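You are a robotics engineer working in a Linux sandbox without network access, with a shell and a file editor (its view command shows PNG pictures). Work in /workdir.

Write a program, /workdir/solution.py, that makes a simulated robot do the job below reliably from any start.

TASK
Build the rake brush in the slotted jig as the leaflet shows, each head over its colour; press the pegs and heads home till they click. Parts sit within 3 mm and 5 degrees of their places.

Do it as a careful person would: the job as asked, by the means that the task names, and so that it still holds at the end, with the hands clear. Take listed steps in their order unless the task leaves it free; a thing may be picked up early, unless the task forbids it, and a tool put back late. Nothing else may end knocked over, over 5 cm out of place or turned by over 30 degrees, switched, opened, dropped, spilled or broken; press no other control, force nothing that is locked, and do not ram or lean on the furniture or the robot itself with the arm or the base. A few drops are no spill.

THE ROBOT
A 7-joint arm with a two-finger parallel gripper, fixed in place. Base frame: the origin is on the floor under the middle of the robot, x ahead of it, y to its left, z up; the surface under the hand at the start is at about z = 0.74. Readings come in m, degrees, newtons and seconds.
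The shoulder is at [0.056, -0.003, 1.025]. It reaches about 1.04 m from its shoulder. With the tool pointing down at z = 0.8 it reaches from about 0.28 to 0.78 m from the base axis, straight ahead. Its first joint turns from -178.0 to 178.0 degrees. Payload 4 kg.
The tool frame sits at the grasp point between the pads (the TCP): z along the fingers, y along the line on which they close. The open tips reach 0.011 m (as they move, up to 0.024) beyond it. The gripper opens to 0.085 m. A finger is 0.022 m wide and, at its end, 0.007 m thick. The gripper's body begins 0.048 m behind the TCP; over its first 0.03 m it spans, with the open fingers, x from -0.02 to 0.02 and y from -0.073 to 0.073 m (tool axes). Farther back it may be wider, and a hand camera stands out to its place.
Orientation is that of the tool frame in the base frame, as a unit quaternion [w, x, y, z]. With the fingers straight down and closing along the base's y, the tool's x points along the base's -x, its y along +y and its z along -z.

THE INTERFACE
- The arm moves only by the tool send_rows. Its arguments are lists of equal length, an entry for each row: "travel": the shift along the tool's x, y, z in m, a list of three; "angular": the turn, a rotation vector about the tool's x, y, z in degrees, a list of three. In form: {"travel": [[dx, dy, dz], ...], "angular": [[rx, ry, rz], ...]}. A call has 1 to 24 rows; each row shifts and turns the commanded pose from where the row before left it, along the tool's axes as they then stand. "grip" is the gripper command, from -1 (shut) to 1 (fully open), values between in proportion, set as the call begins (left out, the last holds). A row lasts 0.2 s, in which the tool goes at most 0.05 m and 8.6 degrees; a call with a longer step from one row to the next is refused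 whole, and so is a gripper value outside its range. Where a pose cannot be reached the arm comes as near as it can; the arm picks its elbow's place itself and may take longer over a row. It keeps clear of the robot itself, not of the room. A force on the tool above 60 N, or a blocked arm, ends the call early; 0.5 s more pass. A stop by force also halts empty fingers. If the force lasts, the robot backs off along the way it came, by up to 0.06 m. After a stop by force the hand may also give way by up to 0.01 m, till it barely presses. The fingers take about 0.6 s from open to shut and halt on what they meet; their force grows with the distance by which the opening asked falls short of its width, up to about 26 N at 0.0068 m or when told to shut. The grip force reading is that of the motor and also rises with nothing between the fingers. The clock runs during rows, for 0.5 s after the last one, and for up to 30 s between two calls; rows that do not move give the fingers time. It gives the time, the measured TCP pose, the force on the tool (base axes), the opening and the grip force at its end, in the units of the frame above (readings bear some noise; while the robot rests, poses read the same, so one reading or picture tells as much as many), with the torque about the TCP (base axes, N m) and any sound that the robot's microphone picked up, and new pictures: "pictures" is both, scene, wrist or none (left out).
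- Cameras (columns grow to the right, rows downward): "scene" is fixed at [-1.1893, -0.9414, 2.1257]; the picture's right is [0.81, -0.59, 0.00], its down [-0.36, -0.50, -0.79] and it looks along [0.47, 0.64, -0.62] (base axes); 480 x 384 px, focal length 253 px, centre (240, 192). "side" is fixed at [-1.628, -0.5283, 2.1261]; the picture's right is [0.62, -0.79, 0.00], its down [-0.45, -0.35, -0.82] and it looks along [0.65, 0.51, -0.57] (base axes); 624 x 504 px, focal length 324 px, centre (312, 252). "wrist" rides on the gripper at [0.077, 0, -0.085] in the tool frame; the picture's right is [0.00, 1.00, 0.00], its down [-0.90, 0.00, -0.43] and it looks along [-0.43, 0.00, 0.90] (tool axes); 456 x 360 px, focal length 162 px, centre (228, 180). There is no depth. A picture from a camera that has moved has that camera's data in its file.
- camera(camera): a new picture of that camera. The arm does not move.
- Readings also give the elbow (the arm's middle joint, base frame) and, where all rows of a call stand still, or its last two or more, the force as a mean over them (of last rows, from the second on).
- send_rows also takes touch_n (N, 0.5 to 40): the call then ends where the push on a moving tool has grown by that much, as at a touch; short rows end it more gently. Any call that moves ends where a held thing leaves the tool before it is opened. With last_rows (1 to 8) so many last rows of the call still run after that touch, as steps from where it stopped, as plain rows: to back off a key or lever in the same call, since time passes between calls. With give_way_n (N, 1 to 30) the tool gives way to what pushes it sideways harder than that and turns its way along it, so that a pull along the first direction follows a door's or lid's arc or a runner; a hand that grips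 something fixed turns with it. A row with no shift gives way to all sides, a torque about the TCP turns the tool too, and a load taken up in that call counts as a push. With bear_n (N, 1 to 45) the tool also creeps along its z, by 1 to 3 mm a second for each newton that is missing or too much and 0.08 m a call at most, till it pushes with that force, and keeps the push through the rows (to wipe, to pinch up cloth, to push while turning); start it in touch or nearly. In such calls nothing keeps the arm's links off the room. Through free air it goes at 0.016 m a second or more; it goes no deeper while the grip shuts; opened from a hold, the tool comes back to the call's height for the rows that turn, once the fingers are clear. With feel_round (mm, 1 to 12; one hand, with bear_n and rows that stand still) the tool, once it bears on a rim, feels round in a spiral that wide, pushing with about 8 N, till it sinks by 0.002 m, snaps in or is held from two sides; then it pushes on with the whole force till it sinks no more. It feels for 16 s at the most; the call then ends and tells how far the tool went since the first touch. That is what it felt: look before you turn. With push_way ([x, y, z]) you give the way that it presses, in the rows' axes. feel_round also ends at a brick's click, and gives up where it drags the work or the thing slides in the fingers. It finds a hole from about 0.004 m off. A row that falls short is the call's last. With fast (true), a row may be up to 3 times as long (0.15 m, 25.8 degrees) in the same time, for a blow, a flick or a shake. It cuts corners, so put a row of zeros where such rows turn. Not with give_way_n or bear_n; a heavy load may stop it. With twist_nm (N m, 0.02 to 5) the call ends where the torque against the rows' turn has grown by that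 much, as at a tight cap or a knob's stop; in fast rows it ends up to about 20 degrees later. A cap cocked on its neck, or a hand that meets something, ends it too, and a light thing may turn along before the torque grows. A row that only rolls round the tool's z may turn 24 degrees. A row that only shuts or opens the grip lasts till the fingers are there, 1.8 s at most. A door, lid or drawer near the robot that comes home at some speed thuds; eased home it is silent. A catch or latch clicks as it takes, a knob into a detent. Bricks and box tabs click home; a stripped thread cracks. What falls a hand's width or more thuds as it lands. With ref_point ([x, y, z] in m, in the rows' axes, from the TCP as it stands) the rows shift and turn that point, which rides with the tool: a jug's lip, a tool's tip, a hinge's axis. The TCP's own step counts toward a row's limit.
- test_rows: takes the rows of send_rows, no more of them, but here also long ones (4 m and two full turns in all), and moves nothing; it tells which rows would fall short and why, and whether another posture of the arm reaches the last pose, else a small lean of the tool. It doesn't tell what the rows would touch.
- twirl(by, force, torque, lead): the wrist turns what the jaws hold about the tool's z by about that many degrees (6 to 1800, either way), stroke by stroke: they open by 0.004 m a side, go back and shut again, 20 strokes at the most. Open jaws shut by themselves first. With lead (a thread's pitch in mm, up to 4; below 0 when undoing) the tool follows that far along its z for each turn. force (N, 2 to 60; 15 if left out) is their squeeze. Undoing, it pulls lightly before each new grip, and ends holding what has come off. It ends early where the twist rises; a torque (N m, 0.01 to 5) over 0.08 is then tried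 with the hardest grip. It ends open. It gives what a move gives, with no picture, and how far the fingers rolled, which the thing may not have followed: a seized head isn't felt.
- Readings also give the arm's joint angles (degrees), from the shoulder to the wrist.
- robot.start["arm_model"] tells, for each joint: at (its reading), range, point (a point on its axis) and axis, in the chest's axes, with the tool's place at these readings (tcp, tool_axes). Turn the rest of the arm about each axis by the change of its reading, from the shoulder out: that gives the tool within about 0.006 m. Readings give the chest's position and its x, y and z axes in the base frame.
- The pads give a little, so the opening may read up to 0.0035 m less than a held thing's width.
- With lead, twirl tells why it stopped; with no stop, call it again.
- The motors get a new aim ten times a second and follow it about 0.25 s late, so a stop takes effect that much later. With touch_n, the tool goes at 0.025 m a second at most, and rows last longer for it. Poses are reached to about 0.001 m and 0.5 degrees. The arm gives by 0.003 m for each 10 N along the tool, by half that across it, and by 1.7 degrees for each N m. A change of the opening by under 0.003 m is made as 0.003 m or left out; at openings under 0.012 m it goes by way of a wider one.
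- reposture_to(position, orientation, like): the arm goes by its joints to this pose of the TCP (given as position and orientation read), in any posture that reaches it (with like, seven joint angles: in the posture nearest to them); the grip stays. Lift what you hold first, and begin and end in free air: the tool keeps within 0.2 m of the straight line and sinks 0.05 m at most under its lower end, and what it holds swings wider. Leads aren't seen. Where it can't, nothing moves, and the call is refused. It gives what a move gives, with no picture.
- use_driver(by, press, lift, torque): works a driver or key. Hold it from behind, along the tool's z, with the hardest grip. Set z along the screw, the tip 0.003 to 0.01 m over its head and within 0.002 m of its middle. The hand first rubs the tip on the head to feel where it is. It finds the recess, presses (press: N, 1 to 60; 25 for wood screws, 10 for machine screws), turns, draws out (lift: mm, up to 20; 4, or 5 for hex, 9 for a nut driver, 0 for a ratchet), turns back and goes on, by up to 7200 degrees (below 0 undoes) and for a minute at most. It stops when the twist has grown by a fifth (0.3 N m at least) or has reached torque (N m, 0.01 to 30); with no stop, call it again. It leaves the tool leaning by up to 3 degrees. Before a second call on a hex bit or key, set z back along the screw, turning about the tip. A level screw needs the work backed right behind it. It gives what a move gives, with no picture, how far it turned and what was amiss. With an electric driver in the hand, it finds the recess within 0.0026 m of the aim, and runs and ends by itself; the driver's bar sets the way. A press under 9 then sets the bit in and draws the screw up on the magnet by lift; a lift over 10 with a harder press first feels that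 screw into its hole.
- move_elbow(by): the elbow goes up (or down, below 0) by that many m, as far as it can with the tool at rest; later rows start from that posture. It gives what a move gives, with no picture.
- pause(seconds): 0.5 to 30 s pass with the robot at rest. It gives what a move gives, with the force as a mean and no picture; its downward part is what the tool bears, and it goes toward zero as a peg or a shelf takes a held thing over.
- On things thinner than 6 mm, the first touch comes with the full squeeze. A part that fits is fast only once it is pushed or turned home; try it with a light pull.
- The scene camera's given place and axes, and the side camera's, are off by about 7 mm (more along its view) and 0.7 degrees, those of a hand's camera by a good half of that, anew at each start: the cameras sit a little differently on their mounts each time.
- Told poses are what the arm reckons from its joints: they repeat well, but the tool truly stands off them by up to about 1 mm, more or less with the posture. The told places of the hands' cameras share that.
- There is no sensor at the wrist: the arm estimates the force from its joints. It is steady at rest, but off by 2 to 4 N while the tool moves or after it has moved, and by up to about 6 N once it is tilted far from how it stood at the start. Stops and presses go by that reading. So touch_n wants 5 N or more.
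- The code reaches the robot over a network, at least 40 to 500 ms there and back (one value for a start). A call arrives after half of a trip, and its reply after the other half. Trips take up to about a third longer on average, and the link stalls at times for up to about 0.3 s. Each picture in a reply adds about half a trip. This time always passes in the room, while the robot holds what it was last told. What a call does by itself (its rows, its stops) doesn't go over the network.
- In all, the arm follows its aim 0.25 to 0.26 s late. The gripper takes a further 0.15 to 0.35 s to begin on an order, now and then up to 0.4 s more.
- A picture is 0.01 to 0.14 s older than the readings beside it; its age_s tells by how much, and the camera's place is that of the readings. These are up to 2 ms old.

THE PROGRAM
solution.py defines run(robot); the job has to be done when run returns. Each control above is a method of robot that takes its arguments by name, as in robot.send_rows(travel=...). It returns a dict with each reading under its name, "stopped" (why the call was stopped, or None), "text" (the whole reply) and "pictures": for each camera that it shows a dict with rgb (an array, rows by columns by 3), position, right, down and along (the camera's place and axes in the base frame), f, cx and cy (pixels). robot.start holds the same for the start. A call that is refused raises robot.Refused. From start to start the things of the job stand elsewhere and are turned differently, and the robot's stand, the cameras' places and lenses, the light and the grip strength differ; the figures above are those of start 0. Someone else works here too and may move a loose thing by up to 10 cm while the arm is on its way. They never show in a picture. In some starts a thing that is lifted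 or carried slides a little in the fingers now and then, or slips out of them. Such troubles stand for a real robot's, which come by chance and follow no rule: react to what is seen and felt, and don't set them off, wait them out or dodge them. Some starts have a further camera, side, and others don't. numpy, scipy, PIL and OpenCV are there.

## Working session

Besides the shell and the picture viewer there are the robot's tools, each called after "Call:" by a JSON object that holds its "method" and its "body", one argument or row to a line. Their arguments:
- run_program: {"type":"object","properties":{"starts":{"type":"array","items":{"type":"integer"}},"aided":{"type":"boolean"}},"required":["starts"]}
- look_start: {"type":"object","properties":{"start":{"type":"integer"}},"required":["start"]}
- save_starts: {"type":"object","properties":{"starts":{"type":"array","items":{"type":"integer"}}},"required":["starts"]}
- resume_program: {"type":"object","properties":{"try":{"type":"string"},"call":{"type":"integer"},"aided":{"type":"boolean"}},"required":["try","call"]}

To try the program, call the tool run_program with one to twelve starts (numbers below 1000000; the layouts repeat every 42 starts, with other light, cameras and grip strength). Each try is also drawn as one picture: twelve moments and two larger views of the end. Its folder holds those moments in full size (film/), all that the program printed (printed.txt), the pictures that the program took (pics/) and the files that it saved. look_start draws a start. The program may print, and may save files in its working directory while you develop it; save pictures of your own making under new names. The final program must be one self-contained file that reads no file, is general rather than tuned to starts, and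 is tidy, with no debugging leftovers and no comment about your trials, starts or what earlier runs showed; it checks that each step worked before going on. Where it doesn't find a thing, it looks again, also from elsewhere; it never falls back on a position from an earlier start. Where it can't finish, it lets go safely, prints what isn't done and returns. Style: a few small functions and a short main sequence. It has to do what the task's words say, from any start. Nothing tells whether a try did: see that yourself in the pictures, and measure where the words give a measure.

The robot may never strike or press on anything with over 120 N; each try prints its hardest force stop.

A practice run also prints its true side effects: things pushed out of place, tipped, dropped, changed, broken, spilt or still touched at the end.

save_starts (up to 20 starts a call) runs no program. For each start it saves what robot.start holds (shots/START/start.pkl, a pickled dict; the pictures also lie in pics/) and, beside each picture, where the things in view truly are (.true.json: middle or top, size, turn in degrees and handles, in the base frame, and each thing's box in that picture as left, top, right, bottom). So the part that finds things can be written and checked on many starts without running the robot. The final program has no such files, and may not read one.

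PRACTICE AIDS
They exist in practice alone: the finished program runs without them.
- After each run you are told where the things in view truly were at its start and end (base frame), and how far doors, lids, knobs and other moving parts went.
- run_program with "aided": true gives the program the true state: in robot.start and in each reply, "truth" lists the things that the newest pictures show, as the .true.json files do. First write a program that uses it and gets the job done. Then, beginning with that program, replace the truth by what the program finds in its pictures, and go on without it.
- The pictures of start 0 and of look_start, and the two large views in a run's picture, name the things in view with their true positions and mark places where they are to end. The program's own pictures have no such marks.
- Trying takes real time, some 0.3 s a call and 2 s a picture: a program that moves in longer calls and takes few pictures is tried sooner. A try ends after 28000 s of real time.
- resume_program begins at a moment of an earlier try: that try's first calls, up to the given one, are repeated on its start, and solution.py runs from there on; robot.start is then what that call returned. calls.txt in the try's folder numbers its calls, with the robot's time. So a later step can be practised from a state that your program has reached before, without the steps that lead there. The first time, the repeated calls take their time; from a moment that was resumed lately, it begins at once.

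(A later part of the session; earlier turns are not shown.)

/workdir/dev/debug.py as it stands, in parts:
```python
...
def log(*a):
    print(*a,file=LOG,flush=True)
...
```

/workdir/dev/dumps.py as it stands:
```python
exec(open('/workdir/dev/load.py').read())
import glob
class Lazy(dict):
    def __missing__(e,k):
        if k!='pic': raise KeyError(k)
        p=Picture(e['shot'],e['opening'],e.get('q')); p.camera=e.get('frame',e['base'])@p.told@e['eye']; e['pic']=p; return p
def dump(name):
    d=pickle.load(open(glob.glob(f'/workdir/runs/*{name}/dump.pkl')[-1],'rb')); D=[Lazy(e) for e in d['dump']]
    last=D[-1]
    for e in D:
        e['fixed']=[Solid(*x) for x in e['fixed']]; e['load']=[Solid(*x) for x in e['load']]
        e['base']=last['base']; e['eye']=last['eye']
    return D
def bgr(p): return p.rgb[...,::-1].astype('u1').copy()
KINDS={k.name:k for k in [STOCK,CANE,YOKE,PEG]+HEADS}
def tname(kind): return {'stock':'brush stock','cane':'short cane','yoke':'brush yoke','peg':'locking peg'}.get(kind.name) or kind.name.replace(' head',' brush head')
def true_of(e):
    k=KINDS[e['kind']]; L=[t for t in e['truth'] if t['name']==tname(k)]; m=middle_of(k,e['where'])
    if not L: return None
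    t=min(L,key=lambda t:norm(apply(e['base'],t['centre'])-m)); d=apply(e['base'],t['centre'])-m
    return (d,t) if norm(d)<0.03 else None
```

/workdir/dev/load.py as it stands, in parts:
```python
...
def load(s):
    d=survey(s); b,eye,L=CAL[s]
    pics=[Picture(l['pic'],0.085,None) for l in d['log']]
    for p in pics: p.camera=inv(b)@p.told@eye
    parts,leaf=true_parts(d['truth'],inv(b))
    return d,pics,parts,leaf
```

Call:
{"method": "save_starts", "body": {
  "starts": [437,479,521,563,605,647,689,731,773,815,857,899,941,983,1025,1067,1109,1151,1193,1235]
}}

```text
shots/437: start.pkl, pics/000_scene.true.json, pics/000_wrist.true.json, pics/000_side.true.json
shots/479: start.pkl, pics/000_scene.true.json, pics/000_wrist.true.json, pics/000_side.true.json
shots/521: start.pkl, pics/000_scene.true.json, pics/000_wrist.true.json, pics/000_side.true.json
shots/563: start.pkl, pics/000_scene.true.json, pics/000_wrist.true.json, pics/000_side.true.json
shots/605: start.pkl, pics/000_scene.true.json, pics/000_wrist.true.json, pics/000_side.true.json
shots/647: start.pkl, pics/000_scene.true.json, pics/000_wrist.true.json, pics/000_side.true.json
shots/689: start.pkl, pics/000_scene.true.json, pics/000_wrist.true.json, pics/000_side.true.json
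shots/731: start.pkl, pics/000_scene.true.json, pics/000_wrist.true.json, pics/000_side.true.json
shots/773: start.pkl, pics/000_scene.true.json, pics/000_wrist.true.json, pics/000_side.true.json
shots/815: start.pkl, pics/000_scene.true.json, pics/000_wrist.true.json, pics/000_side.true.json
shots/857: start.pkl, pics/000_scene.true.json, pics/000_wrist.true.json, pics/000_side.true.json
shots/899: start.pkl, pics/000_scene.true.json, pics/000_wrist.true.json, pics/000_side.true.json
shots/941: start.pkl, pics/000_scene.true.json, pics/000_wrist.true.json, pics/000_side.true.json
shots/983: start.pkl, pics/000_scene.true.json, pics/000_wrist.true.json, pics/000_side.true.json
shots/1025: start.pkl, pics/000_scene.true.json, pics/000_wrist.true.json, pics/000_side.true.json
shots/1067: start.pkl, pics/000_scene.true.json, pics/000_wrist.true.json, pics/000_side.true.json
shots/1109: start.pkl, pics/000_scene.true.json, pics/000_wrist.true.json, pics/000_side.true.json
shots/1151: start.pkl, pics/000_scene.true.json, pics/000_wrist.true.json, pics/000_side.true.json
shots/1193: start.pkl, pics/000_scene.true.json, pics/000_wrist.true.json, pics/000_side.true.json
shots/1235: start.pkl, pics/000_scene.true.json, pics/000_wrist.true.json, pics/000_side.true.json
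```

```bash
cd /workdir/dev; cat > t51.py <<'EOF'
import glob,json,pickle,numpy as np,cv2,os
from PIL import Image
rows=[]
def measure(s,rgb,cam,truth):
    st=[t for t in truth if t['name']=='brush stock']
    if not st: return
    c=np.array(st[0].get('centre') or st[0].get('middle'))
    def px(p):
        d=np.array(p)-cam['position']; return np.stack([d@cam['right'],d@cam['down']],-1)/(d@cam['along'])[...,None]*cam['f']+(cam['cx'],cam['cy'])
    u,v=px(c+(0,0,0.011)).round().astype(int)
    if not(20<u<436 and 20<v<340): return
    w=rgb[max(v-22,0):v+22,max(u-30,0):u+30].reshape(-1,3).astype(float); warm=np.log((w[:,0]+8)/(w[:,2]+8))
    k=np.median(warm); mat=w[(warm<k+0.04)&(warm>k-0.08)&(w.sum(1)>150)]; sto=w[(warm>np.percentile(warm,20)+0.2)&(w[:,1]>np.median(mat[:,1]))]
    if len(sto)<50: sto=w[(warm>np.percentile(warm,20)+0.2)]
    g=cv2.cvtColor(rgb,cv2.COLOR_RGB2GRAY).astype('f4'); noise=np.median(np.abs(g-cv2.GaussianBlur(g,(0,0),1)))
    sharp=np.percentile(np.abs(cv2.Laplacian(cv2.GaussianBlur(g,(0,0),0.5),-1)),99)/g.mean()
    rows.append((s,np.median(mat,0),np.median(sto,0),(sto[:,0]>247).mean(),noise,sharp,rgb.mean((0,1))))
for d in glob.glob('/workdir/shots/*'):
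    s=int(os.path.basename(d)); st=pickle.load(open(d+'/start.pkl','rb')); cam={k:np.array(v) for k,v in st['pictures']['wrist'].items()}
    t=json.load(open(d+'/pics/000_wrist.true.json')); t=t if isinstance(t,list) else t.get('things',t)
    measure(s,cam['rgb'],cam,t)
cam=json.load(open('/workdir/runs/039_start127/pics/000_wrist.json')); cam={k:np.array(v) for k,v in cam.items()}
measure(127,np.array(Image.open('/workdir/runs/039_start127/pics/000_wrist.png').convert('RGB')),cam,[dict(name='brush stock',centre=(0.534,0.065,0.751))])
print(len(rows))
def show(title,key,n=6):
    print(title)
    for r in sorted(rows,key=key)[:n]: print('  ',r[0],'mat',r[1],'stock',r[2],'clip %.2f noise %.1f sharp %.2f'%r[3:6],r[6].round())
show('bright',lambda r:-r[1][0],14); show('dark',lambda r:r[1].sum()); show('warm',lambda r:r[1][2]/r[1][0]); show('cold',lambda r:-r[1][2]/r[1][0]); show('noisy',lambda r:-r[4]/r[1].sum(),5); show('blurred',lambda r:r[5],5)
show('green',lambda r:-r[1][1]**2/r[1][0]/r[1][2],3); show('magenta',lambda r:r[1][1]**2/r[1][0]/r[1][2],3)
print(np.percentile([r[1][0] for r in rows],[0,10,50,90,100]))
EOF
timeout 300 python t51.py
```

```text
141
bright
   127 mat [255. 242. 176.] stock [255. 246. 178.] clip 1.00 noise 1.4 sharp 0.38 [174. 152. 129.]
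   1232 mat [239.5 204.  164.5] stock [253. 211. 158.] clip 0.93 noise 1.8 sharp 0.60 [160. 144. 130.]
   437 mat [237. 207. 153.] stock [241. 212. 157.] clip 0.01 noise 1.6 sharp 0.36 [128. 123. 112.]
   6 mat [236. 201. 152.] stock [243. 207. 157.] clip 0.20 noise 1.3 sharp 1.03 [155. 138. 118.]
   56 mat [232. 199. 151.] stock [239.  203.5 153. ] clip 0.02 noise 1.7 sharp 0.56 [141. 131. 122.]
   15 mat [228. 195. 139.] stock [237. 207. 150.] clip 0.01 noise 1.7 sharp 0.57 [143. 126. 105.]
   593 mat [225. 186. 129.] stock [230. 190. 131.] clip 0.00 noise 1.0 sharp 0.44 [148. 130. 107.]
   52 mat [221. 192. 151.] stock [240. 209. 151.] clip 0.00 noise 1.2 sharp 0.56 [149. 125. 100.]
   605 mat [215. 177. 135.] stock [225. 183. 131.] clip 0.00 noise 1.0 sharp 0.56 [143. 129. 115.]
   929 mat [208.5 175.5 139. ] stock [242. 198. 142.] clip 0.23 noise 0.8 sharp 1.12 [149. 131. 116.]
   644 mat [202.  165.5 116. ] stock [215. 173. 113.] clip 0.00 noise 0.9 sharp 0.43 [143. 124.  99.]
   896 mat [199.  168.5 124. ] stock [209. 174. 123.] clip 0.00 noise 0.8 sharp 0.43 [135. 121. 100.]
   1190 mat [198. 162. 117.] stock [209.5 168.  112. ] clip 0.00 noise 1.0 sharp 0.88 [133. 114.  92.]
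   633 mat [194. 161. 113.] stock [198. 164. 114.] clip 0.00 noise 0.9 sharp 0.41 [133. 121. 104.]
dark
   46 mat [69.  63.5 57. ] stock [240. 201. 150.] clip 0.37 noise 1.7 sharp 0.44 [155. 133. 110.]
   47 mat [72. 65. 55.] stock [152. 121.  76.] clip 0.00 noise 1.5 sharp 0.45 [99. 85. 65.]
   507 mat [84.  74.  62.5] stock [167. 138.  99.] clip 0.00 noise 1.5 sharp 0.47 [106.  98.  89.]
   19 mat [91.  75.  58.5] stock [178. 137.  87.] clip 0.00 noise 0.8 sharp 0.25 [117.  98.  75.]
   421 mat [94. 77. 62.] stock [214. 164. 107.] clip 0.00 noise 0.7 sharp 0.25 [125.  98.  72.]
   505 mat [86. 80. 71.] stock [179. 150. 105.] clip 0.00 noise 0.9 sharp 0.32 [115. 105.  89.]
warm
   1022 mat [187.  142.5  99.5] stock [199. 149.  98.] clip 0.00 noise 0.9 sharp 0.83 [118.  98.  82.]
   434 mat [192. 152. 106.] stock [199. 157. 106.] clip 0.00 noise 1.1 sharp 0.52 [124. 106.  89.]
   593 mat [225. 186. 129.] stock [230. 190. 131.] clip 0.00 noise 1.0 sharp 0.44 [148. 130. 107.]
   644 mat [202.  165.5 116. ] stock [215. 173. 113.] clip 0.00 noise 0.9 sharp 0.43 [143. 124.  99.]
   633 mat [194. 161. 113.] stock [198. 164. 114.] clip 0.00 noise 0.9 sharp 0.41 [133. 121. 104.]
   1190 mat [198. 162. 117.] stock [209.5 168.  112. ] clip 0.00 noise 1.0 sharp 0.88 [133. 114.  92.]
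cold
   54 mat [115.5 119.  123.5] stock [193. 166. 123.] clip 0.00 noise 1.0 sharp 0.63 [123. 114. 102.]
   759 mat [112. 116. 119.] stock [199. 172. 127.] clip 0.00 noise 1.1 sharp 0.93 [121. 112.  99.]
   773 mat [113. 117. 119.] stock [189. 166. 127.] clip 0.00 noise 0.8 sharp 0.38 [114. 109.  98.]
   43 mat [130. 130. 135.] stock [213. 180. 143.] clip 0.00 noise 0.7 sharp 0.34 [127. 113. 100.]
   547 mat [118. 120. 120.] stock [193. 165. 121.] clip 0.00 noise 1.2 sharp 0.82 [134. 121. 105.]
   1193 mat [129. 131. 130.] stock [221. 188. 138.] clip 0.00 noise 1.0 sharp 1.20 [144. 136. 122.]
noisy
   46 mat [69.  63.5 57. ] stock [240. 201. 150.] clip 0.37 noise 1.7 sharp 0.44 [155. 133. 110.]
   47 mat [72. 65. 55.] stock [152. 121.  76.] clip 0.00 noise 1.5 sharp 0.45 [99. 85. 65.]
   1013 mat [111.5  99.   83. ] stock [205. 167. 114.] clip 0.00 noise 2.0 sharp 0.97 [134. 117.  94.]
   507 mat [84.  74.  62.5] stock [167. 138.  99.] clip 0.00 noise 1.5 sharp 0.47 [106.  98.  89.]
   971 mat [107.  101.5  97. ] stock [203. 161. 112.] clip 0.00 noise 1.9 sharp 1.04 [131. 113.  94.]
blurred
   19 mat [91.  75.  58.5] stock [178. 137.  87.] clip 0.00 noise 0.8 sharp 0.25 [117.  98.  75.]
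   421 mat [94. 77. 62.] stock [214. 164. 107.] clip 0.00 noise 0.7 sharp 0.25 [125.  98.  72.]
   1148 mat [128.  107.   83.5] stock [198. 157. 107.] clip 0.00 noise 1.1 sharp 0.27 [128. 111.  92.]
   53 mat [147. 144. 137.] stock [234. 199. 143.] clip 0.00 noise 1.2 sharp 0.28 [143. 127. 106.]
   1025 mat [107. 102.  98.] stock [199. 159. 111.] clip 0.00 noise 1.2 sharp 0.28 [127. 117. 104.]
green
   127 mat [255. 242. 176.] stock [255. 246. 178.] clip 1.00 noise 1.4 sharp 0.38 [174. 152. 129.]
   15 mat [228. 195. 139.] stock [237. 207. 150.] clip 0.01 noise 1.7 sharp 0.57 [143. 126. 105.]
   593 mat [225. 186. 129.] stock [230. 190. 131.] clip 0.00 noise 1.0 sharp 0.44 [148. 130. 107.]
magenta
   631 mat [111.  99.  93.] stock [207. 162. 115.] clip 0.00 noise 1.1 sharp 0.56 [130. 108.  89.]
   49 mat [102.   96.   94.5] stock [190. 157. 117.] clip 0.00 noise 1.1 sharp 0.30 [126. 114. 104.]
   1097 mat [137.  122.5 114. ] stock [255. 220. 156.] clip 0.93 noise 1.2 sharp 1.02 [168. 146. 125.]
[ 69.  99. 132. 192. 255.]
```

```bash
cd /workdir/dev; wc -l src/*; cat build.sh; cat t50.py; cat t20.py
```

```text
  139 src/10_base.py
   79 src/20_models.py
  213 src/30_arm.py
  170 src/40_bench.py
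  214 src/45_parts.py
  257 src/50_plan.py
  163 src/55_look.py
  287 src/60_steps.py
 1522 total
#!/bin/bash
# build.sh [extra.py ...] : concatenates src/*.py (and extras) into solution.py and dev/sol.py
cd /workdir/dev
cat src/*.py > sol.py
cat sol.py "$@" > ../solution.py
python -m py_compile ../solution.py && wc -l ../solution.py
exec(open('/workdir/dev/t20.py').read().split("if __name__")[0])
import sys
name='039_start127'; D=dump(name)[:16]; b=offline_bench(name,45)
pics=[e['pic'] for e in D[2:15]]; views=b.views(pics)
m=apply(b.arm.base,(0.534,0.065,0.751)); print(m)
w=lying(STOCK,m[0],m[1],-2)
for p,v in zip(pics,views):
    d,s=v.render(placed(w,STOCK.solids)); mask=cv2.erode(np.uint8((d<9)&(v.open_view>0)),np.ones((5,5)))>0
    rack=cv2.erode(np.uint8((v.fixed[1]==STUFF_NUMBER['beech'])&(v.open_view>0)),np.ones((5,5)))>0
    mat=(v.fixed[1]==0)&(v.open_view>0)
    if mask.sum()>50: print(mask.sum(),'rgb',np.median(p.rgb[mask],0),'clip %.2f'%(p.rgb[mask].max(1)>245).mean(),'shade',np.median(v.shade[mask],0).round(3).tolist(),'rack',np.median(p.rgb[rack],0),np.median(v.shade[rack],0).round(3).tolist(),'mat',np.median(p.rgb[mat],0))
print(STUFFS['beech'],STUFFS['tape'])
exec(open('/workdir/dev/dumps.py').read())
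np.set_printoptions(precision=2,suppress=True,linewidth=150)
def offline_bench(name,n):
    D=dump(name); start=pickle.load(open(glob.glob(f'/workdir/runs/*{name}/dump.pkl')[-1],'rb'))['start']
    e=[x for x in D if x['n']<=n][-1]
    class R: pass
    r=R(); r.start=start; b=Bench(r); b.arm.rebase(inv(e['base'])); b.fixed=e['fixed']; b.first_leaflet=b.leaflet=b.fixed[-2].pose@inv(LEAFLET[0].pose)
    for (nme,w,m),y in zip(e['parts'],[0,*ROW,0,-PEG_PLACE,PEG_PLACE,*ROW]):
        b.parts.append(Part(KINDS[nme],y)); b.parts[-1].pose=w; b.parts[-1].mounted=m
    b.arm.travel=lambda g,q,s:print('go',g[:3,3]*1000,g[:3,2],np.degrees(q)); b.picture=lambda:None
    return b
if __name__=='__main__':
    b=offline_bench('020_start9',370); y=b.parts[6]; m=middle_of(YOKE,y.pose); print(m,y.pose[:3,1])
    for side in (1,-1):
        try: b.look(m,0.16,side*18*y.pose[:3,1],at=y)
        except Trouble as t: print(t)
```

```bash
cd /workdir/dev; cat src/10_base* src/20_models*
```

```text
"""Builds the rake brush in its jig: stock, five canes, yoke, two pegs, five heads.

Lengths are in metres. Once the bench is found, everything is reckoned in the bench frame: origin on
the mat under the jig's slot, x away from the robot, y to its left, z up. A part's own frame has its
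origin in the middle of its lower end and its z pointing up, as it stands in the finished brush.
"""
from collections import namedtuple
from itertools import islice

import cv2
import numpy as np
from numpy.linalg import inv, norm
from scipy.optimize import linear_sum_assignment
from scipy.spatial.transform import Rotation

X, Y, Z = np.eye(3)
DOWN = np.diag([-1.0, 1.0, -1.0])
RANDOM = np.random.default_rng(1)


class Trouble(Exception):
    """A step didn't work."""


class Lost(Trouble):
    """A part is nowhere to be seen."""


# ---------------------------------------------------------------- poses and solids

def unit(v):
    return v / (norm(v, axis=-1, keepdims=True) + 1e-12)


def turn(axis, degrees):
    return Rotation.from_rotvec(np.multiply.outer(np.radians(degrees), unit(axis))).as_matrix()


def pose(R=np.eye(3), p=(0, 0, 0)):
    T = np.zeros(np.broadcast_shapes(np.shape(R)[:-2], np.shape(p)[:-1]) + (4, 4))
    T[..., :3, :3], T[..., :3, 3], T[..., 3, 3] = R, p, 1
    return T


def nudged(x):
    """The pose of a shift x[:3] and a rotation vector x[3:6]."""
    return pose(Rotation.from_rotvec(x[3:6]).as_matrix(), x[:3])


def shifted(T, by):
    return pose(T[..., :3, :3], T[..., :3, 3] + by)


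def raised(T, by):
    return shifted(T, np.multiply.outer(by, Z))


def apply(T, points):
    return np.asarray(points) @ T[:3, :3].T + T[:3, 3]


def angle_between(a, b):
    return np.degrees(np.arccos(np.clip(np.sum(unit(a) * unit(b), -1), -1, 1)))


def grid(*axes):
    return np.stack(np.meshgrid(*axes, indexing="ij"), -1)


def choices(*axes):
    """Every combination of these values, as one flat array for each."""
    return grid(*axes).reshape(-1, len(axes)).T


Solid = namedtuple("Solid", "stuff pose half round")


def box(stuff, centre, half, R=np.eye(3)):
    return Solid(stuff, pose(R, centre), np.array(half), False)


def rod(stuff, low, high, radius, x=0.0, y=0.0):
    return Solid(stuff, pose(p=(x, y, (low + high) / 2)), np.array([radius, radius, (high - low) / 2]), True)


def corners(solid):
    return apply(solid.pose, choices(*[(-h, h) for h in solid.half]).T)


def placed(T, solids):
    return [s._replace(pose=T @ s.pose) for s in solids]


def distance(points, solid):
    local = np.abs((points - solid.pose[:3, 3]) @ solid.pose[:3, :3])
    if solid.round:
        local[..., 0] = np.hypot(local[..., 0], local[..., 1])
        local[..., 1] = -1
    beyond = local - solid.half
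    return norm(np.maximum(beyond, 0), axis=-1) + np.minimum(beyond.max(-1), 0)


def hit(origin, rays, solid):
    """After how many of their lengths the rays meet the solid (infinite if they miss it)."""
    o, d = (origin - solid.pose[:3, 3]) @ solid.pose[:3, :3], rays @ solid.pose[:3, :3] + 1e-12
    middle, half = -o / d, solid.half / np.abs(d)
    if solid.round:
        flat = np.sum(d[..., :2] ** 2, -1, keepdims=True)
        middle[..., :2] = -np.sum(o[..., :2] * d[..., :2], -1, keepdims=True) / flat
        square = middle[..., :1] ** 2 - (np.sum(o[..., :2] ** 2, -1, keepdims=True) - solid.half[0] ** 2) / flat
        half[..., :2] = np.sqrt(np.maximum(square, 0))
    near, far = (middle - half).max(-1), (middle + half).min(-1)
    return np.where((near < far) & (far > 0), near, np.inf)


def balls_in(solids):
    """Balls (x, y, z, radius) that about fill these solids."""
    balls = []
    for s in solids:
        r = s.half.min()
        centres = choices(*[np.linspace(r - h, h - r, 1 + int(np.ceil(1.4 * (h - r) / r))) for h in s.half]).T
        balls += [(*c, r) for c in apply(s.pose, centres)]
    return np.array(balls).reshape(-1, 4)


def clearance(poses, balls, solids, enough=0.02):
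    """For each pose, the least gap between the balls carried by it and the solids."""
    points = balls[:, :3] @ poses[:, :3, :3].transpose(0, 2, 1) + poses[:, None, :3, 3]
    gaps = np.full(points.shape[:2], enough)
    pad = balls[:, 3:] + enough
    low, high = points.min(0, initial=9) - pad, points.max(0, initial=-9) + pad
    for s in solids:
        extent = np.abs(s.pose[:3, :3]) @ s.half
        near = np.all((low < s.pose[:3, 3] + extent) & (high > s.pose[:3, 3] - extent), 1)
        if near.any():
            gaps[:, near] = np.minimum(gaps[:, near], distance(points[:, near], s) - balls[near, 3])
    return gaps.min(1)


# ---------------------------------------------------------------- the bench, the parts and the hand

TABLE_HEIGHT, TABLE_EDGE = 0.74, -0.22
MAT = box("mat", (0.1, 0, -0.1), (0.32, 1.2, 0.1))
JIG = box("walnut", (0, 0, 0.023), (0.037, 0.058, 0.023))
LABEL = box("other", (-0.037, 0, 0.024), (0.0003, 0.058, 0.019))
CANE_RACK = box("beech", (0.045, 0.19, 0.009), (0.04, 0.1, 0.009))
PIN_RACK = box("beech", (0.03, -0.19, 0.006), (0.025, 0.1, 0.006))
PINS = [rod("beech", 0.01, 0.022, 0.005, 0.03, -0.19 + 0.04 * i) for i in range(-2, 3)]
TAPES = [box("tape", (0.02, y, 0), (0.24, 0.009, 0.0006)) for y in (0.32, -0.32)]
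OTHER_BAYS = [box("other", (-0.11, -0.57, 0.035), (0.021, 0.2, 0.037)),
              box("other", (-0.005, -0.585, 0.035), (0.035, 0.2, 0.037)),
              box("other", (-0.11, 0.57, 0.012), (0.025, 0.203, 0.013)),
              box("other", (-0.01, 0.6, 0.04), (0.03, 0.187, 0.04))]
LEAFLET = [box("other", (0.092, 0, 0.125), (0.022, 0.214, 0.154), turn(Y, 30)),
           box("other", (0.125, 0, 0.05), (0.07, 0.214, 0.05))]
OTHER_LEAFLETS = placed(pose(p=(0.118, 0.6, 0)), LEAFLET) + placed(pose(p=(0.118, -0.615, 0)), LEAFLET)
FIXED = [MAT, JIG, LABEL, CANE_RACK, PIN_RACK] + PINS + TAPES + OTHER_BAYS + OTHER_LEAFLETS

CANE_HOLES = [pose(p=(0.067, 0.19 + 0.041 * i, 0.005)) for i in range(-2, 3)]
COLOURS = ["flax", "pine", "rush", "heather", "hemp"]
ROW, PEG_PLACE = 0.022 * np.arange(-2, 3), 0.066

# width: between the pads; grippable: the stretch that they may take, best at "balance". Then heights of the lower
# end: as it meets its place (entry), once it is surely in (inside), as the fingers let go, and in the finished brush.
Kind = namedtuple("Kind", "name length width grippable balance entry inside release home solids")
STOCK = Kind("stock", 0.112, 0.026, (0.002, 0.062), 0.08, 0.046, 0.0395, 0.026, 0.006,
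             [box("beech", (0, 0, 0.05), (0.011, 0.013, 0.05)), box("beech", (0, 0, 0.101), (0.011, 0.076, 0.011))]
             + [box("beech", (0, 0.038 * s, 0.0855), (0.011, 0.034, 0.01), turn(X, 21.5 * s)) for s in (1, -1)])
CANE = Kind("cane", 0.066, 0.012, (0.024, 0.065), 0.055, 0.118, 0.113, 0.102, 0.102,
            [rod("cane", 0, 0.066, 0.006), rod("cane", 0.016, 0.021, 0.008)])
YOKE = Kind("yoke", 0.01, 0.022, (-0.075, 0.075), 0, 0.168, 0.1535, 0.123, 0.123,
            [box("cherry", (0, 0, 0.005), (0.011, 0.076, 0.005))])
PEG = Kind("peg", 0.041, 0.013, (0.027, 0.041), 0.034, 0.133, 0.1265, 0.113, 0.106,
           [rod("peg", 0, 0.027, 0.003), rod("peg", 0.027, 0.041, 0.0065)])
PEG_ON_ITS_TIP = pose(p=0.027 * Z) @ pose(turn(Y, -8)) @ pose(p=-0.027 * Z)
HEADS = [Kind(f"{colour} head", 0.068, 0.018, (0.004, 0.066), 0.03, 0.168, 0.165, 0.153, 0.153,
              [rod("twine", 0, 0.014, 0.0093), rod(colour, 0.014, 0.068, 0.0093)]) for colour in COLOURS]

ARM_LENGTH, HAND_LENGTH, FULL_OPENING = 0.735, 0.31, 0.085
CAMERA_MOUNT = pose(turn(Y, -25.5) @ turn(Z, 90), (0.077, 0, -0.0845))


def floor_under(points):
    """The height of the mat, the jig or a rack at these places."""
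    return sum(2 * s.half[2] * (distance(points * (1, 1, 0) + 0.001 * Z, s) < 0) for s in (JIG, CANE_RACK, PIN_RACK))


def tip_reach(opening):
    """How far the finger tips stand beyond the TCP; they swing forward as they close."""
    return np.sqrt(0.0575 ** 2 - (opening / 2 - 0.0057) ** 2) - 0.033


def finger_solids(opening):
    y, z = opening / 2, tip_reach(opening)
    solids = []
    for s in (1, -1):
        solids += [box("hand", (0, s * (y + 0.0036), z - 0.0188), (0.011, 0.0036, 0.0188)),
                   box("hand", (0, s * (y + 0.0095), z - 0.027), (0.008, 0.0045, 0.015)),
                   box("hand", (0, s * (y + 0.013), z - 0.057), (0.018, 0.011, 0.017)),
                   box("hand", (0, s * (y + 0.026), z - 0.056), (0.0135, 0.012, 0.012))]
    return solids


def hand_balls(opening):
    """Balls for the fingers, the gripper's body, the camera and the wrist, in the tool frame."""
    y, z = opening / 2, tip_reach(opening)
    tips = [(a, s * (y + b), z - 0.001, 0.001) for a in np.linspace(-0.01, 0.01, 5) for b in (0.001, 0.006)
            for s in (1, -1)]
    shut = 1 - opening / FULL_OPENING
    knuckle = (0.062 - 0.007 * shut ** 2, 0.024 * shut - 0.087)
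    links = np.vstack([np.linspace(knuckle, (y + 0.0255, z - 0.051), 6), np.linspace(knuckle, (0.03, -0.083), 4)[1:]])
    body = [(a, s * b, c, 0.0085) for b, c in links for a in (-0.007, 0.007) for s in (1, -1)]
    body += [(0, b * (0.014 + y / 2), -0.068, 0.022) for b in (-1, -0.4, 0.4, 1)]
    body += [(0, 0, c, 0.042) for c in (-0.1, -0.125)] + [(0, 0, c, 0.049) for c in np.arange(-0.31, -0.14, 0.027)]
    block = [(a, b, c, 0.011) for a in (-0.038, -0.052) for b in (-0.014, 0, 0.014) for c in (-0.089, -0.105, -0.121)]
    cameras = [(0.083, 0, -0.098, 0.024), (0.055, 0, -0.112, 0.016)]
    cameras += [(0.058, b, -0.155, 0.022) for b in np.linspace(-0.032, 0.032, 5)]
    return np.vstack([balls_in(finger_solids(opening)), tips, body, block, cameras])
```

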